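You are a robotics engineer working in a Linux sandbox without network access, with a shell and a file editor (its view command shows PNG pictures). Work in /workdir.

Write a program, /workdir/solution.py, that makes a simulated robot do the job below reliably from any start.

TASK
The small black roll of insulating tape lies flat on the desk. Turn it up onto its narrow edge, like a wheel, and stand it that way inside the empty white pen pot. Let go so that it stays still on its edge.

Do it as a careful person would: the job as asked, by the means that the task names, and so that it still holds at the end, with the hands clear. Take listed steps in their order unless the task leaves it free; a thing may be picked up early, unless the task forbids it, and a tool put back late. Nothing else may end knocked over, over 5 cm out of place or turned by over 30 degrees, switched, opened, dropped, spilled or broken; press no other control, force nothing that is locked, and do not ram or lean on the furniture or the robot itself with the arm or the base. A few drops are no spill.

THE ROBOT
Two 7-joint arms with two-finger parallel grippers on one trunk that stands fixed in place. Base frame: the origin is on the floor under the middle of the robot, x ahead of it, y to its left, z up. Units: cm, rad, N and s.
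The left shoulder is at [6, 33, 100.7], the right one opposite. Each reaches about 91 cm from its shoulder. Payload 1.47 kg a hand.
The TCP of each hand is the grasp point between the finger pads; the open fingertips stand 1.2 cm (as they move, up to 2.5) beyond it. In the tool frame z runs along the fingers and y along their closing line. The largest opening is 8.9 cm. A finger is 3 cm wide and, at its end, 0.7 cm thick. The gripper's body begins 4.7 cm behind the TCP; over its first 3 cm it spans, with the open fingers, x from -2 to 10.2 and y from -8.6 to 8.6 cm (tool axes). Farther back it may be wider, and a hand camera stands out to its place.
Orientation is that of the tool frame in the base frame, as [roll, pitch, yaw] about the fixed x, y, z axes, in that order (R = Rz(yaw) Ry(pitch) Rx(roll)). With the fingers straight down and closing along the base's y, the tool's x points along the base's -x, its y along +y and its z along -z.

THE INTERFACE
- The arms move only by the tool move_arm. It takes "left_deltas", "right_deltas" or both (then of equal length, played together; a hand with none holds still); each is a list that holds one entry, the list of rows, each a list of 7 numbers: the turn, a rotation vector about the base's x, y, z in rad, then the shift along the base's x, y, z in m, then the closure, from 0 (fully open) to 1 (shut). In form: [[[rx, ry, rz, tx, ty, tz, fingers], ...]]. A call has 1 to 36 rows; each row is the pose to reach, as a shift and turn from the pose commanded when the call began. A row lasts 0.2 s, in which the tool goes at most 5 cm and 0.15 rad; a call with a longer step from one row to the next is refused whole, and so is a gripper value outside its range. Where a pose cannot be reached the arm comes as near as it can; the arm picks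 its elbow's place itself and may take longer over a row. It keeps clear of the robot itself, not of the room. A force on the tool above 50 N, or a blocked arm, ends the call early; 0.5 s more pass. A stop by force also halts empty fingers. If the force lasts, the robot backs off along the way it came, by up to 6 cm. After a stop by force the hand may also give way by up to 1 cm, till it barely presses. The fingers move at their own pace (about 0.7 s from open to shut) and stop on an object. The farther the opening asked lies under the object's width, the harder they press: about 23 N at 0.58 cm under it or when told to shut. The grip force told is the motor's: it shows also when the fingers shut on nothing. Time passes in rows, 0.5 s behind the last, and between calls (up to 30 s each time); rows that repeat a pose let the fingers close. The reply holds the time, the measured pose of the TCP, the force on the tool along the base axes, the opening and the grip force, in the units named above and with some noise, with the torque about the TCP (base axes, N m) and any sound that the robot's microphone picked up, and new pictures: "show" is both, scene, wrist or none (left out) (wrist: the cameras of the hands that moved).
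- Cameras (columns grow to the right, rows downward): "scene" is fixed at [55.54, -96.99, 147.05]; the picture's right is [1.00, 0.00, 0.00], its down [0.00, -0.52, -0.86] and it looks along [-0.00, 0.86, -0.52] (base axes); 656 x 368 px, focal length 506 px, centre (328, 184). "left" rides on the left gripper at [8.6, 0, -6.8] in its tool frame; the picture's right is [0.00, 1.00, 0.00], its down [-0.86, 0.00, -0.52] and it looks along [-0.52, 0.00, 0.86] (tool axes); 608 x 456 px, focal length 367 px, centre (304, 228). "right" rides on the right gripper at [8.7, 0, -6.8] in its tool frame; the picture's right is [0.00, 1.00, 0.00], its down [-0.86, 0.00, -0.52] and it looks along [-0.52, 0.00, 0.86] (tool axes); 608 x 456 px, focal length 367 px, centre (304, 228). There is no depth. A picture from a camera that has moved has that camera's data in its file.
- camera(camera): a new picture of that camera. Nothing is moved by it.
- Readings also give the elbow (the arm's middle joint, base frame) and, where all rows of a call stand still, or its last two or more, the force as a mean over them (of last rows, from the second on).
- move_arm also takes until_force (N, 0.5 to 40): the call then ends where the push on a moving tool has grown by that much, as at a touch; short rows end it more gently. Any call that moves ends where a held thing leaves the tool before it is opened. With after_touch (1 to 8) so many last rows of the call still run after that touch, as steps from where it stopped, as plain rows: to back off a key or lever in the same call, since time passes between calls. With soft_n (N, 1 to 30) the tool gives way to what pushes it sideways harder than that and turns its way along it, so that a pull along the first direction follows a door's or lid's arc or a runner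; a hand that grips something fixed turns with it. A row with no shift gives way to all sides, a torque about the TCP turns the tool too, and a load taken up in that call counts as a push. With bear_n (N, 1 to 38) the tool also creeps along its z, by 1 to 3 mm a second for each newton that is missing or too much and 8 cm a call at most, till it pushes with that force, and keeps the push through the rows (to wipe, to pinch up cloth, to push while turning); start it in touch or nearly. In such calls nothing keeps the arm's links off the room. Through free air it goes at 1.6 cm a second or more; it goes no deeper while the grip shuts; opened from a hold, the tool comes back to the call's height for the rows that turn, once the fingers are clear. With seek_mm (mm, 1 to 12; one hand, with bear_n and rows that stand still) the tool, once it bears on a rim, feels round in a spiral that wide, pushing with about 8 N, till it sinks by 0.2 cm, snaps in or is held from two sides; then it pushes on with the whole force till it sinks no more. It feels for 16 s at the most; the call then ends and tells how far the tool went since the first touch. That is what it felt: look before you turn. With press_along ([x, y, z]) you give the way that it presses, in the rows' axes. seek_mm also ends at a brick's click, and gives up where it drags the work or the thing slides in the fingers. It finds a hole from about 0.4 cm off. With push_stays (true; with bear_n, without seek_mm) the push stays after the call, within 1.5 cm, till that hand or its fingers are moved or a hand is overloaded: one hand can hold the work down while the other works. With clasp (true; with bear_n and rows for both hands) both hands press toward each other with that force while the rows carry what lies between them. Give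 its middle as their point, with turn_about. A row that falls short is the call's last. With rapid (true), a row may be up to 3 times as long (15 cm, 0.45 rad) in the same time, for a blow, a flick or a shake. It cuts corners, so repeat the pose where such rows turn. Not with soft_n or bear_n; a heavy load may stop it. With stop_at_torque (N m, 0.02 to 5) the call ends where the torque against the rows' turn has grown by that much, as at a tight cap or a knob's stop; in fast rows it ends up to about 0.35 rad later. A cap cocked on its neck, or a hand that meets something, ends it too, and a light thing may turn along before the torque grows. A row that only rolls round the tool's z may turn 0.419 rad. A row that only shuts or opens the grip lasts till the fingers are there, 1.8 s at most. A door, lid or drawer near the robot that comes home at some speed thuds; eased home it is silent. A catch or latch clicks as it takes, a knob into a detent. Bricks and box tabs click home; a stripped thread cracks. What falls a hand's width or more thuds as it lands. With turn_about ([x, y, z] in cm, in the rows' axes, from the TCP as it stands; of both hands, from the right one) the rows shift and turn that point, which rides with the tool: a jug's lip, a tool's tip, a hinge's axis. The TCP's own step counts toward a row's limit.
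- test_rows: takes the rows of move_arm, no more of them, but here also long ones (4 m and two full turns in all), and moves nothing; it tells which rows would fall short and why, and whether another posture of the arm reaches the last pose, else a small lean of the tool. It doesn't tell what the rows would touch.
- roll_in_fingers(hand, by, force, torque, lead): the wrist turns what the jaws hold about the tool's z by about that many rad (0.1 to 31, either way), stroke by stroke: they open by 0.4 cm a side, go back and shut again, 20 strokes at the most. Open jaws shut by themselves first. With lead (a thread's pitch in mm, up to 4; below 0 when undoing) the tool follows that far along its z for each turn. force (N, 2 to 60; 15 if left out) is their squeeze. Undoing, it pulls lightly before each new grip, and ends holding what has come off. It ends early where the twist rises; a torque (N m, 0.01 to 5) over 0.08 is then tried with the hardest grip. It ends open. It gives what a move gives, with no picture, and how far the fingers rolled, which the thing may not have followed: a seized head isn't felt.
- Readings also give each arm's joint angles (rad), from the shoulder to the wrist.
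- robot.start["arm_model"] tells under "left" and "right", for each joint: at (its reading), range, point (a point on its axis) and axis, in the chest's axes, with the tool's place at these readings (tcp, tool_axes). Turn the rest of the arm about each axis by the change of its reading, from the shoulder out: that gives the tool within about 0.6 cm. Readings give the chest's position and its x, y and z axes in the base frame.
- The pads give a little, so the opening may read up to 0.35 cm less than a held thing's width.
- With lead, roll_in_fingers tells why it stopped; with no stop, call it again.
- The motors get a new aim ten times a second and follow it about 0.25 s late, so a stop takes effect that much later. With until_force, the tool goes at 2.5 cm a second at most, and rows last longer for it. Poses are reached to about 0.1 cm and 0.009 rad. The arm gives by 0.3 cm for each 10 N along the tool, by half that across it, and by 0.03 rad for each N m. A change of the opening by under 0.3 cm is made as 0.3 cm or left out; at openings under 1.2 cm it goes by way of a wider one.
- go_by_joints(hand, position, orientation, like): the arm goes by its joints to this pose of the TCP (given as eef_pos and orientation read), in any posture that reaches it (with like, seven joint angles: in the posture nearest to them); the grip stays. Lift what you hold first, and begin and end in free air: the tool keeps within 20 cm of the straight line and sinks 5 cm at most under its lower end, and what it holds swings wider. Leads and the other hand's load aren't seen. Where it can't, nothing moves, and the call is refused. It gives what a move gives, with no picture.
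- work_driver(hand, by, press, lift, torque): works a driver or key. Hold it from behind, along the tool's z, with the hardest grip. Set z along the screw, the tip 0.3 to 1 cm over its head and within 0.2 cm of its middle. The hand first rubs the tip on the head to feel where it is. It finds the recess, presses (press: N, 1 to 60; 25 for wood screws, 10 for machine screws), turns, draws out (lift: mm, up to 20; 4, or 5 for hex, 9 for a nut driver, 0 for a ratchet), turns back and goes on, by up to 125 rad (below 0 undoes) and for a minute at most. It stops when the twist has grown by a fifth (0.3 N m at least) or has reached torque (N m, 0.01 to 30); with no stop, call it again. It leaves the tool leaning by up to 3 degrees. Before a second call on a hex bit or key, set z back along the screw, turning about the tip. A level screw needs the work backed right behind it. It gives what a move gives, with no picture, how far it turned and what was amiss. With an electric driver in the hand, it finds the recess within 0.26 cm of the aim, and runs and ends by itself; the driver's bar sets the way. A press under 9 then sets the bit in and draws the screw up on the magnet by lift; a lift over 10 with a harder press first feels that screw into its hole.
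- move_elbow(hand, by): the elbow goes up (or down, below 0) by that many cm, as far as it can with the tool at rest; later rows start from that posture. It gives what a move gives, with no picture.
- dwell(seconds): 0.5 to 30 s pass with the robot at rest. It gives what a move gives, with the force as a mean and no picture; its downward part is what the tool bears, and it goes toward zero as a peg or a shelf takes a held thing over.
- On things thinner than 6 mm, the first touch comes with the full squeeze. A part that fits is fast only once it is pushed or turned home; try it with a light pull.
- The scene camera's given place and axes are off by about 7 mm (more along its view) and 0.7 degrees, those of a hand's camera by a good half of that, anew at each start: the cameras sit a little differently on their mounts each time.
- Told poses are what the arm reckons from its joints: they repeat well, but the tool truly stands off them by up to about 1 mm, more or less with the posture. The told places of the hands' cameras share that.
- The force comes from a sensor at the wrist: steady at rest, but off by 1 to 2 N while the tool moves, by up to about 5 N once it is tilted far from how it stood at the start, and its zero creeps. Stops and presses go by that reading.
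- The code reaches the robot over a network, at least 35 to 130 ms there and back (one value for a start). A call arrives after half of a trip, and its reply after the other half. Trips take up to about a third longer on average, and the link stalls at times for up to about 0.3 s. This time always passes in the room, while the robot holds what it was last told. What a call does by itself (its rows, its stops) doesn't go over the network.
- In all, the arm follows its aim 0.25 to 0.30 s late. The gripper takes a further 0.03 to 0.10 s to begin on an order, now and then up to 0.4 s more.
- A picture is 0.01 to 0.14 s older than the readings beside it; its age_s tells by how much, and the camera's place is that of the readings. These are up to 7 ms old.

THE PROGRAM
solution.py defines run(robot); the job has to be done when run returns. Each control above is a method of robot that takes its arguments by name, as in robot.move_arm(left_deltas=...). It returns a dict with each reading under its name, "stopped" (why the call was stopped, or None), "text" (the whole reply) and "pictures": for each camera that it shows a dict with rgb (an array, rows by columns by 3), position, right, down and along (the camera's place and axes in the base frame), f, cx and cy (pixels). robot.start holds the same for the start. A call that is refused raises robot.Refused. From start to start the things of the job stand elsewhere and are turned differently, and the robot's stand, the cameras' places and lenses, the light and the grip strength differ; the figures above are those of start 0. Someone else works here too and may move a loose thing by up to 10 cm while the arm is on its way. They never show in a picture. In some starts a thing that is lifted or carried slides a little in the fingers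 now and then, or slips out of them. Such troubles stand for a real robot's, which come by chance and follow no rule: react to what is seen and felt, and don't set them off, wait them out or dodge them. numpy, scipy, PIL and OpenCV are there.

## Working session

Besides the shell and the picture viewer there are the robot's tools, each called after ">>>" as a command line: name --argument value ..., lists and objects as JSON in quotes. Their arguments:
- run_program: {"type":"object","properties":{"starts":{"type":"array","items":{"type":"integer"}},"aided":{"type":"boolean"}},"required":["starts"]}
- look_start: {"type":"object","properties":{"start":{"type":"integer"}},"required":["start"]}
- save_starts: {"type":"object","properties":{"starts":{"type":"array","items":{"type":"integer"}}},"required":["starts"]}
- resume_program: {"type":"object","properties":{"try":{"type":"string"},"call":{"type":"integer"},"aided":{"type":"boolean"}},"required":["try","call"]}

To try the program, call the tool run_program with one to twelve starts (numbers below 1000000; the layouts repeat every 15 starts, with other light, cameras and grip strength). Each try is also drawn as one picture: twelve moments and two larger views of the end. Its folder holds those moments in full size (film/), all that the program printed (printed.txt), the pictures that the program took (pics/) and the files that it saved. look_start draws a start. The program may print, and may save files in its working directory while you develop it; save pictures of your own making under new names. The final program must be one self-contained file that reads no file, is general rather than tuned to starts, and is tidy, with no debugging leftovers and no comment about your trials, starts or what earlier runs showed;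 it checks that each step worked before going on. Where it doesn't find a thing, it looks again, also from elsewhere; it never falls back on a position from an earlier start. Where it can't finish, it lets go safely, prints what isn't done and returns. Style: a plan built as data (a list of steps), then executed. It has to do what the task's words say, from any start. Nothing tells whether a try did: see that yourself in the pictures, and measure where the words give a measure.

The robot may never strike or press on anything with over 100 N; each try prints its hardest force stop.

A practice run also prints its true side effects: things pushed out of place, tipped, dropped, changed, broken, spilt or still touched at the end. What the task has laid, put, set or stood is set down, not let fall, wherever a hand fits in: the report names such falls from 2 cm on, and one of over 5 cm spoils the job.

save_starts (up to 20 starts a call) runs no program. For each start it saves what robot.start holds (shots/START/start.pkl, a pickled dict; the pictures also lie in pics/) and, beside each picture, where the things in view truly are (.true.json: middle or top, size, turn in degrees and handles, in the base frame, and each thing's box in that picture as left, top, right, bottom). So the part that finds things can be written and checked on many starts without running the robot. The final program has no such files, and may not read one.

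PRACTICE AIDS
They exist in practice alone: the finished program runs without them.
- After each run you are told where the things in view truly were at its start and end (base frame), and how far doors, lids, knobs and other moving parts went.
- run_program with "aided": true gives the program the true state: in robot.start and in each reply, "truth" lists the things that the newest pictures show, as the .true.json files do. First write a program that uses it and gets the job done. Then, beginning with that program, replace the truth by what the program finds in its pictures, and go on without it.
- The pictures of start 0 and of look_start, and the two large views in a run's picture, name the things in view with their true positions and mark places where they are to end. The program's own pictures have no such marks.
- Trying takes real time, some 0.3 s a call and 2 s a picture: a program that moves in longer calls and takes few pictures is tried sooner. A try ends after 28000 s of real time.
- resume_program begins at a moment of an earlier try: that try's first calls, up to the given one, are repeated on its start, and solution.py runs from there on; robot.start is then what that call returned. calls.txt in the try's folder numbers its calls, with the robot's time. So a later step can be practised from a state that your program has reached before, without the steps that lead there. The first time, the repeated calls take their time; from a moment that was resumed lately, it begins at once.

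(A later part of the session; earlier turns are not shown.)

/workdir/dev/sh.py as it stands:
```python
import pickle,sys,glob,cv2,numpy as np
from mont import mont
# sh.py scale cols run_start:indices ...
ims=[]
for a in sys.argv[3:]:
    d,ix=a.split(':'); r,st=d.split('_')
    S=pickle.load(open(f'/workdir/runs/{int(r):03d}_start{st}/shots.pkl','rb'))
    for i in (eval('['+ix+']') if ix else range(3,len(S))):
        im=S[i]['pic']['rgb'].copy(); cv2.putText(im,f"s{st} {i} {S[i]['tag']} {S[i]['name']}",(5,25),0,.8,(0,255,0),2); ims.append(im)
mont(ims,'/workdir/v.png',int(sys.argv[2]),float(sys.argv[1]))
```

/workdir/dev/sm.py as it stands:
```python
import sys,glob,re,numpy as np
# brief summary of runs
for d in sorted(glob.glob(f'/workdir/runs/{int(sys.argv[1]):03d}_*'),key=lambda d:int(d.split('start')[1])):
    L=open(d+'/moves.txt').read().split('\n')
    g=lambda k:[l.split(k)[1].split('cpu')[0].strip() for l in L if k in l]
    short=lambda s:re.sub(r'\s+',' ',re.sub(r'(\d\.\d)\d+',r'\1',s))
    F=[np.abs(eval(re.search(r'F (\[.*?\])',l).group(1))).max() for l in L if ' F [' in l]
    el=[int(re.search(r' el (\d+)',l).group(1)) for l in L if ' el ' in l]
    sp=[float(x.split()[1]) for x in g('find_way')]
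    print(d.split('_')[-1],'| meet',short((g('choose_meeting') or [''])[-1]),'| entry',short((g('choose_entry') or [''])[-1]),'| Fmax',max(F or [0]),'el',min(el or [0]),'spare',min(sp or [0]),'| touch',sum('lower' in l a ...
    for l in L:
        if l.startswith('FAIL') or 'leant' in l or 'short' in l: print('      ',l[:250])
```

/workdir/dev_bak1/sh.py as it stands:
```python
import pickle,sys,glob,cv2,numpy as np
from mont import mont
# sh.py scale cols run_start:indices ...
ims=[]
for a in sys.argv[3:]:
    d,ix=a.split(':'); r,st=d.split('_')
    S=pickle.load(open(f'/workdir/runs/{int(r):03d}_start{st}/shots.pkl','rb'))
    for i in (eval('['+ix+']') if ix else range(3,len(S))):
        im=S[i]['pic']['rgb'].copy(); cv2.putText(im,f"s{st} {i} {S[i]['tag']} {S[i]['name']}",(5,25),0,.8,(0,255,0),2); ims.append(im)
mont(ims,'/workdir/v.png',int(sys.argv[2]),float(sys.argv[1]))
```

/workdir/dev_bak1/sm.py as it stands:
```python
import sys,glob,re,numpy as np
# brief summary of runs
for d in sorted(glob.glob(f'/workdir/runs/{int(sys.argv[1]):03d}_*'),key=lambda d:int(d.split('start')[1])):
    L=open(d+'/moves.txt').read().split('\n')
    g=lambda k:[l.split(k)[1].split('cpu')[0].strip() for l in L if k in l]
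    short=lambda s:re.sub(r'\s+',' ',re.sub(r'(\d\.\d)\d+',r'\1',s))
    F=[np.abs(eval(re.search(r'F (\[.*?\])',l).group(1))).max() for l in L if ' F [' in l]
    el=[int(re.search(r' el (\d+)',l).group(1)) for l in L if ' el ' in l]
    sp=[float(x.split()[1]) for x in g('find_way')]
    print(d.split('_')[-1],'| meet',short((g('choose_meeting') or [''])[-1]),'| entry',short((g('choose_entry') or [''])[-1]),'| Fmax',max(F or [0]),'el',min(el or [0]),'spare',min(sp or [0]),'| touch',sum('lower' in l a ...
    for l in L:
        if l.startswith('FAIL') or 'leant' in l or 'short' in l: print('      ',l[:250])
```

>>> run_program --starts '[25,26,27,28,29,30,31,32,33,34,35,36]' --aided true

```text
start 25: the program ran to its end; ended at 104 s after 61 calls; force stops 0; side effects: none; picture: runs/016_start25/film.png
truly, at the start (base frame, cm): insulating tape middle [63.9, -10.8, 76.9], turned -39.0 degrees; pen pot top [77.7, 12.8, 76.4], turned 127.0 degrees; pen pot middle [77.7, 12.8, 80.9], turned 127.0 degrees
truly, at the end (base frame, cm): insulating tape middle [77.4, 12.7, 79.5], turned -10.0 degrees; pen pot top [77.7, 12.8, 76.4], turned 127.0 degrees; pen pot middle [77.7, 12.8, 80.9], turned 127.0 degrees; fineliner pen middle [87.1, 13.2, 84.7], turned 143.0 degrees; fineliner pen middle [86.6, 11.4, 84.4], turned 179.0 degrees; fineliner pen middle [88.6, 14.3, 85.0], turned 107.0 degrees; fineliner pen middle [87.1, 9.7, 84.1], turned -145.0 degrees; grey laptop lid middle [92.1, -25.6, 83.5], turned to -0.0 degrees (shut 0.0, open 100.0); fineliner pen middle [90.4, 14.1, 84.1], turned 71.0 degrees; fineliner pen middle [88.5, 8.5, 85.0], turned -109.0 degrees; grey laptop middle [93.8, -25.7, 82.7], turned -92.0 degrees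; fineliner pen middle [91.9, 13.1, 84.4], turned 35.0 degrees; headset middle [93.1, 32.9, 78.1], turned -80.0 degrees; fineliner pen middle [90.3, 8.6, 84.1], turned -73.0 degrees; fineliner pen middle [92.5, 11.3, 84.7], turned -1.0 degrees; fineliner pen middle [91.9, 9.6, 85.0], turned -37.0 degrees
truly, parts that move: grey laptop lid turns from 0 (shut) to 100 (open) degrees: -0 at the start, -0 to -0 on the way, -0 at the end; keyboard number pad three key slides from 0 (shut) to 2 (open) mm: -0 at the start, -0 to -0 on the way, -0 at the end
Done: the roll stands on its edge in the pot.

start 26: the program ran to its end; ended at 116 s after 66 calls; force stops 0; side effects: none; picture: runs/016_start26/film.png
truly, at the start (base frame, cm): insulating tape middle [73.8, -7.4, 76.9], turned 99.0 degrees; pen pot top [63.8, 16.6, 76.4], turned 3.0 degrees; pen pot middle [63.8, 16.6, 80.9], turned 3.0 degrees; fineliner pen middle [82.1, 8.2, 84.7], turned 143.0 degrees; fineliner pen middle [81.6, 6.4, 84.4], turned 179.0 degrees; fineliner pen middle [83.6, 9.3, 85.0], turned 107.0 degrees; fineliner pen middle [82.1, 4.7, 84.1], turned -145.0 degrees
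truly, at the end (base frame, cm): insulating tape middle [63.7, 16.6, 79.4], turned 170.0 degrees; pen pot top [63.8, 16.6, 76.4], turned 3.0 degrees; pen pot middle [63.8, 16.6, 80.9], turned 3.0 degrees; grey laptop lid middle [87.1, -30.6, 83.5], turned to -0.0 degrees (shut 0.0, open 100.0); fineliner pen middle [82.1, 8.2, 84.7], turned 143.0 degrees; fineliner pen middle [83.6, 9.3, 85.0], turned 107.0 degrees; grey laptop middle [88.8, -30.7, 82.7], turned -92.0 degrees; fineliner pen middle [81.6, 6.4, 84.4], turned 179.0 degrees; fineliner pen middle [85.4, 9.1, 84.1], turned 71.0 degrees; fineliner pen middle [83.5, 3.5, 85.0], turned -109.0 degrees; laptop stand middle [87.8, -30.6, 80.9], turned -92.0 degrees; fineliner pen middle [82.1, 4.7, 84.1], turned -145.0 degrees; fineliner pen middle [86.9, 8.1, 84.4], turned 35.0 degrees; fineliner pen middle [85.3, 3.6, 84.1], turned -73.0 degrees; fineliner pen middle [87.5, 6.3, 84.7], turned -1.0 degrees; laptop charging plug middle [98.1, -16.2, 88.2], turned -92.0 degrees
truly, parts that move: keyboard number pad three key slides from 0 (shut) to 2 (open) mm: -0 at the start, -0 to -0 on the way, -0 at the end; grey laptop lid turns from 0 (shut) to 100 (open) degrees: -0 at the start, -0 to -0 on the way, -0 at the end; keyboard number pad zero key slides from 0 (shut) to 2 (open) mm: -0 at the start, -0 to -0 on the way, -0 at the end; keyboard number pad two key slides from 0 (shut) to 2 (open) mm: -0 at the start, -0 to -0 on the way, -0 at the end; keyboard number pad six key slides from 0 (shut) to 2 (open) mm: -0 at the start, -0 to -0 on the way, -0 at the end; keyboard number pad one key slides from 0 (shut) to 2 (open) mm: -0 at the start, -0 to -0 on the way, -0 at the end; keyboard forward arrow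 key slides from 0 (shut) to 2 (open) mm: -0 at the start, -0 to -0 on the way, -0 at the end; keyboard number pad five key slides from 0 (shut) to 2 (open) mm: -0 at the start, -0 to -0 on the way, -0 at the end
Done: the roll stands on its edge in the pot.

start 27: the program ran to its end; ended at 178 s after 100 calls; force stops 0; side effects: none; picture: runs/016_start27/film.png
truly, at the start (base frame, cm): insulating tape middle [64.2, -14.2, 76.9], turned -62.0 degrees; pen pot top [70.9, 6.4, 76.4], turned 9.0 degrees; pen pot middle [70.9, 6.4, 80.9], turned 9.0 degrees
truly, at the end (base frame, cm): insulating tape middle [70.8, 6.5, 79.4], turned -31.0 degrees; pen pot top [70.9, 6.4, 76.4], turned 9.0 degrees; pen pot middle [70.9, 6.4, 80.9], turned 9.0 degrees; fineliner pen middle [87.1, 8.2, 84.7], turned 143.0 degrees; fineliner pen middle [86.6, 6.4, 84.4], turned 179.0 degrees; fineliner pen middle [88.6, 9.3, 85.0], turned 107.0 degrees; fineliner pen middle [87.1, 4.7, 84.1], turned -145.0 degrees; grey laptop lid middle [92.1, -30.6, 83.5], turned to -0.0 degrees (shut 0.0, open 100.0); fineliner pen middle [90.4, 9.1, 84.1], turned 71.0 degrees; fineliner pen middle [88.5, 3.5, 85.0], turned -109.0 degrees; fineliner pen middle [91.9, 8.1, 84.4], turned 35.0 degrees; keyboard number pad three key middle [84.0, 41.3, 77.8], slid to -0.0 (shut 0.0, open 0.2); keyboard number pad zero key middle [82.1, 44.1, 77.8], slid to -0.0 (shut 0.0, open 0.2); fineliner pen middle [90.3, 3.6, 84.1], turned -73.0 degrees; headset middle [93.1, 27.9, 78.1], turned -80.0 degrees; fineliner pen middle [92.5, 6.3, 84.7], turned -1.0 degrees
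truly, parts that move: grey laptop lid turns from 0 (shut) to 100 (open) degrees: -0 at the start, -0 to -0 on the way, -0 at the end; keyboard number pad three key slides from 0 (shut) to 2 (open) mm: -0 at the start, -0 to -0 on the way, -0 at the end; keyboard number pad zero key slides from 0 (shut) to 2 (open) mm: -0 at the start, -0 to -0 on the way, -0 at the end; keyboard number pad two key slides from 0 (shut) to 2 (open) mm: -0 at the start, -0 to -0 on the way, -0 at the end; keyboard number pad six key slides from 0 (shut) to 2 (open) mm: -0 at the start, -0 to -0 on the way, -0 at the end; keyboard plus key slides from 0 (shut) to 2 (open) mm: -0 at the start, -0 to -0 on the way, -0 at the end; keyboard number pad one key slides from 0 (shut) to 2 (open) mm: -0 at the start, -0 to -0 on the way, -0 at the end
Could not pick the roll up: the right hand was stopped: stopped in row 10 (right hand): the held thing left the tool; the commanded pose is now the measured one.
Done: the roll stands on its edge in the pot.

start 28: the program ran to its end; ended at 308 s after 161 calls; force stops 0; side effects: none; picture: runs/016_start28/film.png
truly, at the start (base frame, cm): insulating tape middle [79.4, 1.2, 76.9], turned -127.0 degrees; pen pot top [67.6, 4.8, 76.4], turned -107.0 degrees; pen pot middle [67.6, 4.8, 80.9], turned -107.0 degrees
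truly, at the end (base frame, cm): insulating tape middle [67.3, 5.0, 79.5], turned -20.0 degrees; pen pot top [67.6, 4.8, 76.4], turned -107.0 degrees; pen pot middle [67.6, 4.8, 80.9], turned -107.0 degrees; fineliner pen middle [82.1, 13.2, 84.7], turned 143.0 degrees; fineliner pen middle [81.6, 11.4, 84.4], turned 179.0 degrees; fineliner pen middle [83.6, 14.3, 85.0], turned 107.0 degrees; fineliner pen middle [82.1, 9.7, 84.1], turned -145.0 degrees; fineliner pen middle [83.5, 8.5, 85.0], turned -109.0 degrees; fineliner pen middle [85.4, 14.1, 84.1], turned 71.0 degrees; grey laptop lid middle [87.1, -25.6, 83.5], turned to -0.0 degrees (shut 0.0, open 100.0); fineliner pen middle [86.9, 13.1, 84.4], turned 35.0 degrees; fineliner pen middle [85.3, 8.6, 84.1], turned -73.0 degrees; fineliner pen middle [86.9, 9.6, 85.0], turned -37.0 degrees; fineliner pen middle [87.5, 11.3, 84.7], turned -1.0 degrees; grey laptop middle [88.8, -25.7, 82.7], turned -92.0 degrees; pen cup middle [84.5, 11.4, 80.7], turned -90.0 degrees
truly, parts that move: grey laptop lid turns from 0 (shut) to 100 (open) degrees: -0 at the start, -0 to -0 on the way, -0 at the end; keyboard number pad six key slides from 0 (shut) to 2 (open) mm: -0 at the start, -0 to -0 on the way, -0 at the end; keyboard number pad three key slides from 0 (shut) to 2 (open) mm: -0 at the start, -0 to -0 on the way, -0 at the end; keyboard number pad zero key slides from 0 (shut) to 2 (open) mm: -0 at the start, -0 to -0 on the way, -0 at the end; keyboard number pad two key slides from 0 (shut) to 2 (open) mm: -0 at the start, -0 to -0 on the way, -0 at the end; keyboard plus key slides from 0 (shut) to 2 (open) mm: -0 at the start, -0 to -0 on the way, -0 at the end; keyboard number pad one key slides from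 0 (shut) to 2 (open) mm: -0 at the start, -0 to -0 on the way, -0 at the end
Could not pick the roll up: the roll has moved.
Done: the roll stands on its edge in the pot.

start 29: the program ran to its end; ended at 110 s after 65 calls; force stops 0; side effects: none; picture: runs/016_start29/film.png
truly, at the start (base frame, cm): insulating tape middle [63.5, -17.9, 76.9], turned -167.0 degrees; pen pot top [62.6, 8.5, 76.4], turned -10.0 degrees; pen pot middle [62.6, 8.5, 80.9], turned -10.0 degrees
truly, at the end (base frame, cm): insulating tape middle [62.7, 8.4, 79.5], turned 160.0 degrees; pen pot middle [62.6, 8.5, 80.9], turned -10.0 degrees; fineliner pen middle [87.1, 3.2, 84.7], turned 143.0 degrees; fineliner pen middle [86.6, 1.4, 84.4], turned 179.0 degrees; fineliner pen middle [88.6, 4.3, 85.0], turned 107.0 degrees; grey laptop lid middle [92.1, -35.6, 83.5], turned to -0.0 degrees (shut 0.0, open 100.0); fineliner pen middle [87.1, -0.3, 84.1], turned -145.0 degrees
truly, parts that move: grey laptop lid turns from 0 (shut) to 100 (open) degrees: -0 at the start, -0 to -0 on the way, -0 at the end; keyboard number pad three key slides from 0 (shut) to 2 (open) mm: -0 at the start, -0 to -0 on the way, -0 at the end; keyboard plus key slides from 0 (shut) to 2 (open) mm: -0 at the start, -0 to -0 on the way, -0 at the end; keyboard number pad zero key slides from 0 (shut) to 2 (open) mm: -0 at the start, -0 to -0 on the way, -0 at the end; keyboard number pad two key slides from 0 (shut) to 2 (open) mm: -0 at the start, -0 to -0 on the way, -0 at the end; keyboard forward arrow key slides from 0 (shut) to 2 (open) mm: -0 at the start, -0 to -0 on the way, -0 at the end; keyboard number pad six key slides from 0 (shut) to 2 (open) mm: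 -0 at the start, -0 to -0 on the way, -0 at the end; keyboard number pad one key slides from 0 (shut) to 2 (open) mm: -0 at the start, -0 to -0 on the way, -0 at the end
Done: the roll stands on its edge in the pot.

start 30: the program ran to its end; ended at 110 s after 62 calls; force stops 0; side effects: none; picture: runs/016_start30/film.png
truly, at the start (base frame, cm): insulating tape middle [65.0, -20.9, 76.9], turned 104.0 degrees; pen pot top [72.9, 14.1, 76.4], turned 39.0 degrees; pen pot middle [72.9, 14.1, 80.9], turned 39.0 degrees; grey laptop lid middle [87.1, -35.6, 83.5], turned to -0.0 degrees (shut 0.0, open 100.0); grey laptop middle [88.8, -35.7, 82.7], turned -92.0 degrees; fineliner pen middle [83.5, -1.5, 85.0], turned -109.0 degrees; fineliner pen middle [82.1, -0.3, 84.1], turned -145.0 degrees; fineliner pen middle [81.6, 1.4, 84.4], turned 179.0 degrees; laptop stand middle [87.8, -35.6, 80.9], turned -92.0 degrees; fineliner pen middle [85.3, -1.4, 84.1], turned -73.0 degrees; keyboard number pad zero key middle [77.1, 39.1, 77.8], slid to -0.0 (shut 0.0, open 0.2); fineliner pen middle [82.1, 3.2, 84.7], turned 143.0 degrees; keyboard number pad three key middle [79.0, 36.3, 77.8], slid to -0.0 (shut 0.0, open 0.2); fineliner pen middle [86.9, -0.4, 85.0], turned -37.0 degrees; keyboard number pad two key middle [79.0, 38.2, 77.8], slid to -0.0 (shut 0.0, open 0.2); fineliner pen middle [83.6, 4.3, 85.0], turned 107.0 degrees
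truly, at the end (base frame, cm): insulating tape middle [73.3, 13.8, 79.4], turned 140.0 degrees; pen pot top [72.9, 14.1, 76.4], turned 39.0 degrees; pen pot middle [72.9, 14.1, 80.9], turned 39.0 degrees; grey laptop lid middle [87.1, -35.6, 83.5], turned to -0.0 degrees (shut 0.0, open 100.0); keyboard number pad three key middle [79.0, 36.3, 77.8], slid to -0.0 (shut 0.0, open 0.2); fineliner pen middle [82.1, 3.2, 84.7], turned 143.0 degrees; keyboard number pad zero key middle [77.1, 39.1, 77.8], slid to -0.0 (shut 0.0, open 0.2); fineliner pen middle [83.6, 4.3, 85.0], turned 107.0 degrees; fineliner pen middle [81.6, 1.4, 84.4], turned 179.0 degrees; keyboard number pad six key middle [80.9, 36.4, 77.8], slid to -0.0 (shut 0.0, open 0.2); grey laptop middle [88.8, -35.7, 82.7], turned -92.0 degrees; headset middle [88.1, 22.9, 78.1], turned -80.0 degrees; keyboard plus key middle [82.9, 34.5, 77.8], slid to -0.0 (shut 0.0, open 0.2); fineliner pen middle [85.4, 4.1, 84.1], turned 71.0 degrees; fineliner pen middle [82.1, -0.3, 84.1], turned -145.0 degrees; keyboard minus key middle [84.8, 34.5, 77.8], slid to -0.0 (shut 0.0, open 0.2)
truly, parts that move: grey laptop lid turns from 0 (shut) to 100 (open) degrees: -0 at the start, -0 to -0 on the way, -0 at the end; keyboard number pad zero key slides from 0 (shut) to 2 (open) mm: -0 at the start, -0 to -0 on the way, -0 at the end; keyboard number pad three key slides from 0 (shut) to 2 (open) mm: -0 at the start, -0 to -0 on the way, -0 at the end; keyboard number pad two key slides from 0 (shut) to 2 (open) mm: -0 at the start, -0 to -0 on the way, -0 at the end; keyboard number pad six key slides from 0 (shut) to 2 (open) mm: -0 at the start, -0 to -0 on the way, -0 at the end; keyboard plus key slides from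 0 (shut) to 2 (open) mm: -0 at the start, -0 to -0 on the way, -0 at the end; keyboard number pad one key slides from 0 (shut) to 2 (open) mm: -0 at the start, -0 to -0 on the way, -0 at the end; keyboard number pad five key slides from 0 (shut) to 2 (open) mm: -0 at the start, -0 to -0 on the way, -0 at the end
Done: the roll stands on its edge in the pot.

start 31: the program ran to its end; ended at 185 s after 107 calls; force stops 0; side effects: none; picture: runs/016_start31/film.png
truly, at the start (base frame, cm): insulating tape middle [62.6, -17.7, 76.9], turned 38.0 degrees; pen pot top [62.5, 11.9, 76.4], turned 70.0 degrees; pen pot middle [62.5, 11.9, 80.9], turned 70.0 degrees; grey laptop lid middle [87.1, -35.6, 83.5], turned to -0.0 degrees (shut 0.0, open 100.0); grey laptop middle [88.8, -35.7, 82.7], turned -92.0 degrees; laptop stand middle [87.8, -35.6, 80.9], turned -92.0 degrees; fineliner pen middle [83.5, -1.5, 85.0], turned -109.0 degrees; fineliner pen middle [82.1, -0.3, 84.1], turned -145.0 degrees; fineliner pen middle [81.6, 1.4, 84.4], turned 179.0 degrees; fineliner pen middle [85.3, -1.4, 84.1], turned -73.0 degrees; fineliner pen middle [82.1, 3.2, 84.7], turned 143.0 degrees; fineliner pen middle [86.9, -0.4, 85.0], turned -37.0 degrees; fineliner pen middle [83.6, 4.3, 85.0], turned 107.0 degrees; fineliner pen middle [87.5, 1.3, 84.7], turned -1.0 degrees; pen cup middle [84.5, 1.4, 80.7], turned -90.0 degrees; fineliner pen middle [85.4, 4.1, 84.1], turned 71.0 degrees
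truly, at the end (base frame, cm): insulating tape middle [62.8, 11.7, 79.4], turned -20.0 degrees; pen pot top [62.5, 11.9, 76.4], turned 70.0 degrees; pen pot middle [62.5, 11.9, 80.9], turned 70.0 degrees; fineliner pen middle [82.1, -0.3, 84.1], turned -145.0 degrees; fineliner pen middle [83.5, -1.5, 85.0], turned -109.0 degrees; fineliner pen middle [81.6, 1.4, 84.4], turned 179.0 degrees; grey laptop lid middle [87.1, -35.6, 83.5], turned to -0.0 degrees (shut 0.0, open 100.0); headset middle [88.1, 22.9, 78.1], turned -80.0 degrees; grey laptop middle [88.8, -35.7, 82.7], turned -92.0 degrees
truly, parts that move: grey laptop lid turns from 0 (shut) to 100 (open) degrees: -0 at the start, -0 to -0 on the way, -0 at the end; keyboard number pad three key slides from 0 (shut) to 2 (open) mm: -0 at the start, -0 to -0 on the way, -0 at the end; keyboard number pad zero key slides from 0 (shut) to 2 (open) mm: -0 at the start, -0 to -0 on the way, -0 at the end; keyboard number pad two key slides from 0 (shut) to 2 (open) mm: -0 at the start, -0 to -0 on the way, -0 at the end; keyboard number pad six key slides from 0 (shut) to 2 (open) mm: -0 at the start, -0 to -0 on the way, -0 at the end; keyboard number pad one key slides from 0 (shut) to 2 (open) mm: -0 at the start, -0 to -0 on the way, -0 at the end; keyboard forward arrow key slides from 0 (shut) to 2 (open) mm: -0 at the start, -0 to -0 on the way, -0 at the end; keyboard down arrow key slides from 0 (shut) to 2 (open) mm: -0 at the start, -0 to -0 on the way, -0 at the end
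Could not tip the roll toward the other hand: the right hand was stopped: stopped in row 11 (right hand): the held thing left the tool; the commanded pose is now the measured one.
Done: the roll stands on its edge in the pot.

start 32: the program ran to its end; ended at 516 s after 274 calls; force stops 0; side effects: none; picture: runs/016_start32/film.png
truly, at the start (base frame, cm): insulating tape middle [61.7, -11.1, 76.9], turned 54.0 degrees; pen pot middle [58.7, -0.3, 80.9], turned -19.0 degrees; fineliner pen middle [81.6, 6.4, 84.4], turned 179.0 degrees; fineliner pen middle [82.1, 8.2, 84.7], turned 143.0 degrees
truly, at the end (base frame, cm): insulating tape middle [58.7, -0.5, 79.4], turned -20.0 degrees; pen pot middle [58.7, -0.3, 80.9], turned -19.0 degrees; fineliner pen middle [82.1, 8.2, 84.7], turned 143.0 degrees; fineliner pen middle [81.6, 6.4, 84.4], turned 179.0 degrees; fineliner pen middle [83.6, 9.3, 85.0], turned 107.0 degrees; fineliner pen middle [82.1, 4.7, 84.1], turned -145.0 degrees; fineliner pen middle [83.5, 3.5, 85.0], turned -109.0 degrees; pen cup middle [84.5, 6.4, 80.7], turned -90.0 degrees; headset middle [88.1, 27.9, 78.1], turned -80.0 degrees
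truly, parts that move: grey laptop lid turns from 0 (shut) to 100 (open) degrees: -0 at the start, -0 to -0 on the way, -0 at the end; keyboard number pad zero key slides from 0 (shut) to 2 (open) mm: -0 at the start, -0 to -0 on the way, -0 at the end; keyboard number pad three key slides from 0 (shut) to 2 (open) mm: -0 at the start, -0 to -0 on the way, -0 at the end; keyboard forward arrow key slides from 0 (shut) to 2 (open) mm: -0 at the start, -0 to -0 on the way, -0 at the end; keyboard number pad two key slides from 0 (shut) to 2 (open) mm: -0 at the start, -0 to -0 on the way, -0 at the end; keyboard number pad one key slides from 0 (shut) to 2 (open) mm: -0 at the start, -0 to -0 on the way, -0 at the end; keyboard down arrow key slides from 0 (shut) to 2 (open) mm: -0 at the start, -0 to -0 on the way, -0 at the end; keyboard number pad six key slides from 0 (shut) to 2 (open) mm: -0 at the start, -0 to -0 on the way, -0 at the end
Could not tip the roll toward the other hand: the right hand was stopped: stopped in row 18 (right hand): the held thing left the tool; the commanded pose is now the measured one.
Could not tip the roll toward the other hand: the right hand was stopped: stopped in row 6 (left hand): the held thing left the tool; the commanded pose is now the measured one.
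Could not bring the roll upright over the pot: the right hand was stopped: stopped in row 6 (right hand): the held thing left the tool; the commanded pose is now the measured one.
Could not tip the roll toward the other hand: the right hand has no clear way.
Could not tip the roll toward the other hand: the left hand was stopped: stopped in row 8 (left hand): the held thing left the tool; the commanded pose is now the measured one.
Done: the roll stands on its edge in the pot.

start 33: the program ran to its end; ended at 179 s after 105 calls; force stops 0; side effects: none; picture: runs/016_start33/film.png
truly, at the start (base frame, cm): insulating tape middle [79.4, -1.9, 76.9], turned 138.0 degrees; pen pot top [64.7, -6.0, 76.4], turned -90.0 degrees; fineliner pen middle [87.1, 13.2, 84.7], turned 143.0 degrees; fineliner pen middle [86.6, 11.4, 84.4], turned 179.0 degrees; fineliner pen middle [88.6, 14.3, 85.0], turned 107.0 degrees; fineliner pen middle [87.1, 9.7, 84.1], turned -145.0 degrees; fineliner pen middle [88.5, 8.5, 85.0], turned -109.0 degrees; fineliner pen middle [90.4, 14.1, 84.1], turned 71.0 degrees; pen pot middle [64.7, -6.0, 80.9], turned -90.0 degrees; fineliner pen middle [91.9, 13.1, 84.4], turned 35.0 degrees; fineliner pen middle [90.3, 8.6, 84.1], turned -73.0 degrees; pen cup middle [89.5, 11.4, 80.7], turned -90.0 degrees; fineliner pen middle [92.5, 11.3, 84.7], turned -1.0 degrees; fineliner pen middle [91.9, 9.6, 85.0], turned -37.0 degrees; headset middle [93.1, 32.9, 78.1], turned -80.0 degrees; keyboard number pad three key middle [84.0, 46.3, 77.8], slid to -0.0 (shut 0.0, open 0.2)
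truly, at the end (base frame, cm): insulating tape middle [64.5, -6.1, 79.5], turned 20.0 degrees; pen pot top [64.7, -6.0, 76.4], turned -90.0 degrees; fineliner pen middle [87.1, 13.2, 84.7], turned 143.0 degrees; fineliner pen middle [86.6, 11.4, 84.4], turned 179.0 degrees; fineliner pen middle [88.6, 14.3, 85.0], turned 107.0 degrees; pen pot middle [64.7, -6.0, 80.9], turned -90.0 degrees; fineliner pen middle [87.1, 9.7, 84.1], turned -145.0 degrees; fineliner pen middle [88.5, 8.5, 85.0], turned -109.0 degrees; fineliner pen middle [90.4, 14.1, 84.1], turned 71.0 degrees; grey laptop lid middle [92.1, -25.6, 83.5], turned to -0.0 degrees (shut 0.0, open 100.0); fineliner pen middle [91.9, 13.1, 84.4], turned 35.0 degrees; fineliner pen middle [90.3, 8.6, 84.1], turned -73.0 degrees; fineliner pen middle [91.9, 9.6, 85.0], turned -37.0 degrees; fineliner pen middle [92.5, 11.3, 84.7], turned -1.0 degrees; pen cup middle [89.5, 11.4, 80.7], turned -90.0 degrees; grey laptop middle [93.8, -25.7, 82.7], turned -92.0 degrees
truly, parts that move: keyboard number pad three key slides from 0 (shut) to 2 (open) mm: -0 at the start, -0 to -0 on the way, -0 at the end; grey laptop lid turns from 0 (shut) to 100 (open) degrees: -0 at the start, -0 to -0 on the way, -0 at the end
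Could not pick the roll up: the left hand was stopped: stopped in row 10 (left hand): the held thing left the tool; the commanded pose is now the measured one.
Done: the roll stands on its edge in the pot.

start 34: the program ran to its end; ended at 118 s after 68 calls; force stops 0; side effects: none; picture: runs/016_start34/film.png
truly, at the start (base frame, cm): insulating tape middle [71.8, -6.4, 76.9], turned 118.0 degrees; pen pot top [63.7, 22.3, 76.4], turned 104.0 degrees; pen pot middle [63.7, 22.3, 80.9], turned 104.0 degrees
truly, at the end (base frame, cm): insulating tape middle [63.4, 22.4, 79.5], turned 170.0 degrees; pen pot middle [63.7, 22.3, 80.9], turned 104.0 degrees; grey laptop lid middle [87.1, -30.6, 83.5], turned to -0.0 degrees (shut 0.0, open 100.0); headset middle [88.1, 27.9, 78.1], turned -80.0 degrees; grey laptop middle [88.8, -30.7, 82.7], turned -92.0 degrees; fineliner pen middle [82.1, 8.2, 84.7], turned 143.0 degrees; fineliner pen middle [83.6, 9.3, 85.0], turned 107.0 degrees; fineliner pen middle [83.5, 3.5, 85.0], turned -109.0 degrees; fineliner pen middle [82.1, 4.7, 84.1], turned -145.0 degrees; fineliner pen middle [81.6, 6.4, 84.4], turned 179.0 degrees; laptop stand middle [87.8, -30.6, 80.9], turned -92.0 degrees; fineliner pen middle [85.4, 9.1, 84.1], turned 71.0 degrees; fineliner pen middle [85.3, 3.6, 84.1], turned -73.0 degrees; fineliner pen middle [86.9, 4.6, 85.0], turned -37.0 degrees; fineliner pen middle [86.9, 8.1, 84.4], turned 35.0 degrees; laptop charging plug middle [98.1, -16.2, 88.2], turned -92.0 degrees
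truly, parts that move: keyboard number pad three key slides from 0 (shut) to 2 (open) mm: -0 at the start, -0 to -0 on the way, -0 at the end; grey laptop lid turns from 0 (shut) to 100 (open) degrees: -0 at the start, -0 to -0 on the way, -0 at the end; keyboard number pad zero key slides from 0 (shut) to 2 (open) mm: -0 at the start, -0 to -0 on the way, -0 at the end; keyboard number pad two key slides from 0 (shut) to 2 (open) mm: -0 at the start, -0 to -0 on the way, -0 at the end; keyboard number pad six key slides from 0 (shut) to 2 (open) mm: -0 at the start, -0 to -0 on the way, -0 at the end; keyboard number pad one key slides from 0 (shut) to 2 (open) mm: -0 at the start, -0 to -0 on the way, -0 at the end; keyboard forward arrow key slides from 0 (shut) to 2 (open) mm: -0 at the start, -0 to -0 on the way, -0 at the end; keyboard number pad five key slides from 0 (shut) to 2 (open) mm: -0 at the start, -0 to -0 on the way, -0 at the end
Done: the roll stands on its edge in the pot.

start 35: the program ran to its end; ended at 226 s after 130 calls; force stops 0; side effects: none; picture: runs/016_start35/film.png
truly, at the start (base frame, cm): insulating tape middle [59.2, -11.5, 76.9], turned 84.0 degrees; pen pot top [69.3, 14.6, 76.4], turned -3.0 degrees; pen pot middle [69.3, 14.6, 80.9], turned -3.0 degrees; fineliner pen middle [81.6, 11.4, 84.4], turned 179.0 degrees; fineliner pen middle [82.1, 13.2, 84.7], turned 143.0 degrees; fineliner pen middle [82.1, 9.7, 84.1], turned -145.0 degrees; fineliner pen middle [83.6, 14.3, 85.0], turned 107.0 degrees; fineliner pen middle [83.5, 8.5, 85.0], turned -109.0 degrees; fineliner pen middle [85.4, 14.1, 84.1], turned 71.0 degrees; fineliner pen middle [85.3, 8.6, 84.1], turned -73.0 degrees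; fineliner pen middle [86.9, 13.1, 84.4], turned 35.0 degrees; pen cup middle [84.5, 11.4, 80.7], turned -90.0 degrees; fineliner pen middle [86.9, 9.6, 85.0], turned -37.0 degrees; fineliner pen middle [87.5, 11.3, 84.7], turned -1.0 degrees; headset middle [88.1, 32.9, 78.1], turned -80.0 degrees
truly, at the end (base frame, cm): insulating tape middle [69.7, 14.9, 79.4], turned 41.0 degrees; pen pot middle [69.3, 14.6, 80.9], turned -3.0 degrees; fineliner pen middle [82.1, 13.2, 84.7], turned 143.0 degrees; grey laptop lid middle [87.1, -25.6, 83.5], turned to -0.0 degrees (shut 0.0, open 100.0); fineliner pen middle [83.6, 14.3, 85.0], turned 107.0 degrees; fineliner pen middle [81.6, 11.4, 84.4], turned 179.0 degrees; fineliner pen middle [85.4, 14.1, 84.1], turned 71.0 degrees; grey laptop middle [88.8, -25.7, 82.7], turned -92.0 degrees; fineliner pen middle [82.1, 9.7, 84.1], turned -145.0 degrees; fineliner pen middle [83.5, 8.5, 85.0], turned -109.0 degrees; fineliner pen middle [86.9, 13.1, 84.4], turned 35.0 degrees; laptop stand middle [87.8, -25.6, 80.9], turned -92.0 degrees; fineliner pen middle [87.5, 11.3, 84.7], turned -1.0 degrees; fineliner pen middle [85.3, 8.6, 84.1], turned -73.0 degrees; fineliner pen middle [86.9, 9.6, 85.0], turned -37.0 degrees; pen cup middle [84.5, 11.4, 80.7], turned -90.0 degrees
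truly, parts that move: grey laptop lid turns from 0 (shut) to 100 (open) degrees: -0 at the start, -0 to -0 on the way, -0 at the end; keyboard number pad zero key slides from 0 (shut) to 2 (open) mm: -0 at the start, -0 to -0 on the way, -0 at the end; keyboard forward arrow key slides from 0 (shut) to 2 (open) mm: -0 at the start, -0 to -0 on the way, -0 at the end; keyboard number pad six key slides from 0 (shut) to 2 (open) mm: -0 at the start, -0 to -0 on the way, -0 at the end; keyboard plus key slides from 0 (shut) to 2 (open) mm: -0 at the start, -0 to -0 on the way, -0 at the end; keyboard number pad five key slides from 0 (shut) to 2 (open) mm: -0 at the start, -0 to -0 on the way, -0 at the end; keyboard number pad three key slides from 0 (shut) to 2 (open) mm: -0 at the start, -0 to -0 on the way, -0 at the end; keyboard number pad two key slides from 0 (shut) to 2 (open) mm: -0 at the start, -0 to -0 on the way, -0 at the end
Could not bring the roll upright over the pot: the roll does not show between the fingers.
Could not bring the roll upright over the pot: the roll does not show between the fingers.
Could not bring the roll upright over the pot: the roll does not show between the fingers.
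Done: the roll stands on its edge in the pot.

start 36: the program ran to its end; ended at 117 s after 64 calls; force stops 0; side effects: none; picture: runs/016_start36/film.png
truly, at the start (base frame, cm): insulating tape middle [82.8, -3.8, 76.9], turned 29.0 degrees; pen pot top [78.0, 13.6, 76.4], turned -157.0 degrees; pen pot middle [78.0, 13.6, 80.9], turned -157.0 degrees
truly, at the end (base frame, cm): insulating tape middle [77.7, 13.4, 79.5], turned 170.0 degrees; pen pot top [78.0, 13.6, 76.4], turned -157.0 degrees; pen pot middle [78.0, 13.6, 80.9], turned -157.0 degrees; grey laptop lid middle [97.1, -30.6, 83.5], turned to -0.0 degrees (shut 0.0, open 100.0); fineliner pen middle [92.1, 8.2, 84.7], turned 143.0 degrees; headset middle [98.1, 27.9, 78.1], turned -80.0 degrees; fineliner pen middle [93.6, 9.3, 85.0], turned 107.0 degrees; fineliner pen middle [91.6, 6.4, 84.4], turned 179.0 degrees; grey laptop middle [98.8, -30.7, 82.7], turned -92.0 degrees; fineliner pen middle [93.5, 3.5, 85.0], turned -109.0 degrees; fineliner pen middle [92.1, 4.7, 84.1], turned -145.0 degrees; fineliner pen middle [95.4, 9.1, 84.1], turned 71.0 degrees
truly, parts that move: keyboard number pad three key slides from 0 (shut) to 2 (open) mm: -0 at the start, -0 to -0 on the way, -0 at the end; grey laptop lid turns from 0 (shut) to 100 (open) degrees: -0 at the start, -0 to -0 on the way, -0 at the end; keyboard number pad zero key slides from 0 (shut) to 2 (open) mm: -0 at the start, -0 to -0 on the way, -0 at the end; keyboard number pad two key slides from 0 (shut) to 2 (open) mm: -0 at the start, -0 to -0 on the way, -0 at the end; keyboard number pad six key slides from 0 (shut) to 2 (open) mm: -0 at the start, -0 to -0 on the way, -0 at the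 end; keyboard number pad one key slides from 0 (shut) to 2 (open) mm: -0 at the start, -0 to -0 on the way, -0 at the end; keyboard plus key slides from 0 (shut) to 2 (open) mm: -0 at the start, -0 to -0 on the way, -0 at the end; keyboard number pad five key slides from 0 (shut) to 2 (open) mm: -0 at the start, -0 to -0 on the way, -0 at the end
Done: the roll stands on its edge in the pot.
```

```bash
cd /workdir && python dev/sm.py 16 | cut -c1-330; grep -n -E "STEP|FAIL|find_held|held ERR|choose_set|face_grasp|find_roll" runs/016_start35/moves.txt | cut -c1-220
```

```text
start25 | meet 7.5 [69.0 -1.1 85.5] head 90 lean 52 | 7.5 [68.5 4.0 86.5 ] head 24 lean 13 | entry 8.6 [78.2 12.7 84.1] head -10 lean 18 | Fmax 2.2 el 114 spare 0.5 | touch 1 | None: [] | patch [77.3, 12.6]), 6.1, 2.1)
start26 | meet 6.6 [63. -6.3 89.2] head 90 lean 67 | 6.6 [63. -1.2 90.1] head -0 lean 0 | entry 9.7 [64.0 16.8 83.7] head -10 lean 0 | Fmax 3.8 el 116 spare 1.0 | touch 1 | None: [] | patch [63.5, 16.5]), 6.4, 2.1)
start27 | meet 6.9 [ 66. -16.2 85.2] head 90 lean 55 | 6.9 [ 65.8 -11.1 86.1] head 8 lean 5 | entry 9.0 [70.9 6.2 83.8] head -30 lean 6 | Fmax 1.5 el 115 spare 0.7 | touch 1 | None: [] | patch [70.6, 6.6 ]), 6.3, 2.1)
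       FAIL Setback('the right hand was stopped: stopped in row 10 (right hand): the held thing left the tool; the commanded pose is now the measured one')
start28 | meet 6.4 [60.4 -6.1 89.3] head 110 lean 52 | 6.4 [58.6 -1.4 90.1] head 24 lean 2 | entry 9.4 [67.7 4.7 83.9] head -20 lean 3 | Fmax 1.9 el 111 spare 0.3 | touch 1 | None: ['pot16, 17, 18, 19'] | patch [67.1, 5.0]), 6.2, 2.1)
       FAIL Setback('the roll has moved')
start29 | meet 7.1 [ 69. -11.5 85.0] head 90 lean 69 | 7.1 [69. -6.9 87.0] head -0 lean -0 | entry 9.6 [62.5 8.5 83.4 ] head -20 lean 0 | Fmax 1.9 el 114 spare 0.8 | touch 1 | None: [] | patch [62.6, 8.3]), 6.6, 2.1)
start30 | meet 7.8 [63. -1.1 85.3] head 90 lean 56 | 7.8 [62.6 3.9 86.3] head 16 lean 9 | entry 7.1 [73.0 13.7 84.0] head -40 lean 12 | Fmax 1.6 el 117 spare 0.5 | touch 1 | None: [] | patch [73.3, 13.8]), 6.1, 2.1)
start31 | meet 6.7 [ 63. -11.5 84.8] head 90 lean 72 | 6.7 [63. -6.9 86.9] head -0 lean 0 | entry 9.6 [62.5 12.3 83.7 ] head -20 lean 0 | Fmax 3.7 el 117 spare 0.8 | touch 1 | None: [] | patch [62.8, 11.7]), 6.1, 2.2)
       FAIL Setback('the right hand was stopped: stopped in row 11 (right hand): the held thing left the tool; the commanded pose is now the measured one')
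start32 | meet 6.5 [63.3 13.9 85.3] head 110 lean 55 | 6.5 [61.7 18.5 86.1] head 20 lean 0 | entry 9.6 [58.7 -0.5 83.7] head -20 lean 0 | Fmax 1.4 el 108 spare -0.1 | touch 1 | None: ['pot49', 'pot53'] | patch [58.8, -0.5]), 6.4, 2.1)
       FAIL Setback('the right hand was stopped: stopped in row 18 (right hand): the held thing left the tool; the commanded pose is now the measured one')
       FAIL Setback('the right hand was stopped: stopped in row 6 (left hand): the held thing left the tool; the commanded pose is now the measured one')
       FAIL Setback('the right hand was stopped: stopped in row 6 (right hand): the held thing left the tool; the commanded pose is now the measured one')
       FAIL Setback('the right hand has no clear way')
       FAIL Setback('the left hand was stopped: stopped in row 8 (left hand): the held thing left the tool; the commanded pose is now the measured one')
start33 | meet 6.7 [72. 11.2 89.2] head -90 lean 60 | 6.7 [72. 6.2 90.0] head 0 lean 0 | entry 9.6 [64.6 -6.0 84.2] head 20 lean 0 | Fmax 1.7 el 107 spare 0.6 | touch 1 | None: [] | patch [64.6, -6.0]), 6.6, 2.2)
       FAIL Setback('the left hand was stopped: stopped in row 10 (left hand): the held thing left the tool; the commanded pose is now the measured one')
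start34 | meet 7.4 [63. -6.1 85.1] head 90 lean 52 | 7.4 [63. -1.2 86.0] head -0 lean -0 | entry 9.7 [63.6 22.4 83.7] head -10 lean 0 | Fmax 1.7 el 117 spare 0.8 | touch 1 | None: [] | patch [63.2 , 22.4]), 6.1, 2.1)
start35 | meet 6.7 [63. -6.1 89.1] head 90 lean 55 | 6.7 [63. -1.2 89.9] head -0 lean 0 | entry 8.9 [69.2 14.3 83.6] head 40 lean 0 | Fmax 1.1 el 112 spare 0.7 | touch 1 | None: ['held16, 17', 'held19, 20', 'held22, 23', 'pot28'] | patch [69.6, 14.9]), 6.0, 2.1)
       FAIL Setback('the roll does not show between the fingers')
       FAIL Setback('the roll does not show between the fingers')
       FAIL Setback('the roll does not show between the fingers')
start36 | meet 7.1 [72. -6.3 85.5] head 90 lean 63 | 7.1 [71.5 -0.9 86.5] head 24 lean 13 | entry 8.5 [78.1 13.4 84.1 ] head -10 lean 18 | Fmax 1.0 el 107 spare 0.5 | touch 1 | None: [] | patch [77.6, 13.2 ]), 6.2, 2.1)
1:STEP find the roll and the pot None
2:  * find_roll [0, 1, 2] [ 59.57 -11.32  77.14] [-0. -0.  1.] ERR [0.37 0.18 0.24] cpu 0.1
8:  * find_roll [3, 4, 5, 6] [ 59.   -11.59  76.78] [ 0. -0.  1.] ERR [-0.2  -0.09 -0.12] cpu 0.1
10:STEP slide the roll into the open if it is hemmed in None
13:STEP choose the hands None
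23:STEP hover over the roll right
31:  * find_roll [8] [ 59.22 -11.61  76.9 ] [-0.  0.  1.] ERR [ 0.02 -0.11  0.  ] cpu 0.2
32:STEP pick the roll up right
35:  * find_roll [9] [ 59.21 -11.57  76.92] [-0.  0.  1.] ERR [ 0.01 -0.07  0.02] cpu 0.2
40:STEP tip the roll toward the other hand right
41:  * find_held [10] [-0.48 -0.    1.69]->[-0.48 -0.    1.69] [ 0.42  0.   -0.91]->[ 0.43 -0.   -0.9 ] cpu 0.0
42:  * held ERR(tool) [-0.09 -0.01 -0.01] tilt 0.5 0
53:STEP take the roll by its faces right
55:  * find_held [12, 13] [-0.48 -0.    1.69]->[-0.45 -0.    1.67] [ 0.43 -0.   -0.9 ]->[ 0.42 -0.   -0.91] cpu 0.0
56:  * held ERR(tool) [-0.06 -0.01 -0.05] tilt 30.5 31
62:  * find_held [14] [0.06 0.   4.39]->[ 0.11 -0.05  4.34] [0. 1. 0.]->[-0.  1. -0.] cpu 0.0
63:  * held ERR(tool) [ 0.05 -0.05  0.01] tilt 30.3 30
64:STEP make way and look at the pot left
71:STEP bring the roll upright over the pot left
80:  * find_held ('None', [[16, 17]]) cpu 0.0
81:FAIL Setback('the roll does not show between the fingers')
82:STEP make way and look at the pot left
90:STEP bring the roll upright over the pot left
95:  * find_held ('None', [[19, 20]]) cpu 0.0
96:FAIL Setback('the roll does not show between the fingers')
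97:STEP make way and look at the pot left
104:STEP bring the roll upright over the pot left
109:  * find_held ('None', [[22, 23]]) cpu 0.0
110:FAIL Setback('the roll does not show between the fingers')
111:  * choose_set_down 11.2 [67.91 -4.43 83.1 ] head -30 lean 15 cpu 0.0
122:STEP find the roll and the pot left
149:  * find_roll [24, 25, 26, 27] [71.01 -6.54 79.06] [-0.51 -0.86 -0.  ] ERR [-0.09 -0.14 -0.04] cpu 0.4
151:STEP slide the roll into the open if it is hemmed in left
153:  * choose_face_grasp 8.1 [70.04 -5.97 83.23] head -30 lean 15 cpu 0.0
154:STEP choose the hands left
156:  * choose_face_grasp 8.1 [70.04 -5.97 83.23] head -30 lean 15 cpu 0.0
158:  * choose_face_grasp 7.4 [71.29 -6.7  83.86] head -30 lean 25 cpu 0.0
166:STEP hover over the roll left
175:STEP pick the roll up left
182:STEP make way and look at the pot left
190:STEP bring the roll upright over the pot left
199:  * find_held [32, 33] [-0.07 -0.    4.27]->[-0.15  0.01  4.48] [0. 1. 0.]->[ 0.  1. -0.] cpu 0.0
200:  * held ERR(tool) [-0.08 -0.03  0.31] tilt 89.8 90
201:STEP lower the roll to the pot's floor left
207:STEP let go left
211:STEP see that the roll stands still on its edge left
221:STEP take the hands clear left
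```

```bash
cd /workdir/dev && python sh.py 1.0 2 16_35:16,17,32,33; cat data.py; cat t12.py | head -40
```

```text
import pickle,glob,json,os
os.system('cat /workdir/dev/p[0-6]_*.py > /workdir/dev/lib.py')
from lib import *
import lib
from mont import mont
np.set_printoptions(precision=2,suppress=True,linewidth=200)
def tr(truth):
    o={}
    for t in truth or []:
        if t['name']=='insulating tape' and 'centre' in t:
            o['roll']=np.array(t['centre'])+[0,0,0.05*(t['centre'][2]==76.9)]; o['tilt']=t['tilt']
        if t['name']=='pen pot': o['pot']=np.array((t.get('centre') or t['top'])[:2]+[76.])
    return o
def load_run(d,mounted=False):
    V=[]; tic={}
    for s in pickle.load(open(d+'/shots.pkl','rb')):
        v=View(s['name'],s['pic'],{h:(Pose(*x[0]),x[1]) for h,x in s['hands'].items()}); v.tag=s['tag']; v.truth=tr(s['truth']); V.append(v)
        if v.name in HANDS:
            t=v.hands[v.name][0]; p,R=tic.setdefault(v.name,(v.axes@(t.p-v.position),v.axes@t.R))
            v.hands[v.name]=(Pose(v.position+p@v.axes,v.axes.T@R),v.hands[v.name][1])
        v.shot=s; v.idx=len(V)-1
        if mounted: v.mount(s['mounts'].get(v.name))
    return V
def load_start(i):
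    s=pickle.load(open(f'/workdir/shots/{i}/start.pkl','rb'))
    class R: start=s
    rig=Rig(R); V=[rig.view(n,p) for n,p in s['pictures'].items()]
    T=sum([json.load(open(f'/workdir/shots/{i}/pics/000_{c}.true.json'))['things'] for c in ('scene','left','right')],[])
    for v in V: v.truth=tr(T); v.tag='start'
    return rig,V
def draw(v,edges,k=1):
    im=cv2.resize(v.rgb.astype('u1'),None,fx=k,fy=k,interpolation=cv2.INTER_CUBIC)
    for p in v.project(edges[:,0]):
        if np.abs(p).max()<3000: cv2.circle(im,tuple(int(round(x)) for x in (p+.5)*k-.5),1,(0,255,0),-1)
    return im
def show_fit(v,outline,f,layer,k=3,half=None):
    E=outline(f,v); P,N,off,con=match_edges(v,getattr(v,layer),E,2); px=v.project(P); c=np.nan_to_num((px.min(0)+px.max(0))/2); half=half or max(np.ptp(px,axis=0))/2+25
    k=200/half; M=np.array([[k,0,200-k*c[0]],[0,k,200-k*c[1]]]); im=cv2.warpAffine(v.rgb.astype('u1'),M,(400,400),flags=cv2.INTER_CUBIC)
    for p,o,cn in zip(px,off,con):
        cv2.circle(im,tuple(int(round(x)) for x in M@np.append(p,1)),1,(0,255,0) if abs(o)<1.2 and cn>7.2 else (255,0,0) if cn>7.2 else (0,0,255),-1)
    return im
from data import *
import sys,collections
R=collections.defaultdict(list)
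for d in sorted(sum([glob.glob(f'../runs/{int(r):03d}_*') for r in sys.argv[1:]],[])):
    for v in load_run(d,True):
        T=v.truth.get('pot',T if v.idx else None)
        if T is None or len(pot_outline(Pose(T,np.eye(3)),v))<0: continue
        glob_=v.tag in('start','survey') 
        p=find_pot([v],75.95,None if glob_ else T+[.2,.2,0])
        cls=(v.tag if v.tag in('carry','lower','inspect','start','survey') else 'other')+('S' if v.name=='scene' else 'N' if norm(v.position-T-10*UP)<23 else 'F')
        e=np.nan if p is None else norm((p-T)[:2]); R[cls].append(e)
        if e>(1 if v.exact else 4) or (p is None and cls in('carryN','inspectN')): print(d,v.idx,cls,e)
for k in sorted(R):
    a=np.array(R[k]); print(k,len(a),'miss',np.isnan(a).sum(),'err',np.nanpercentile(a,[50,90,100]))
```

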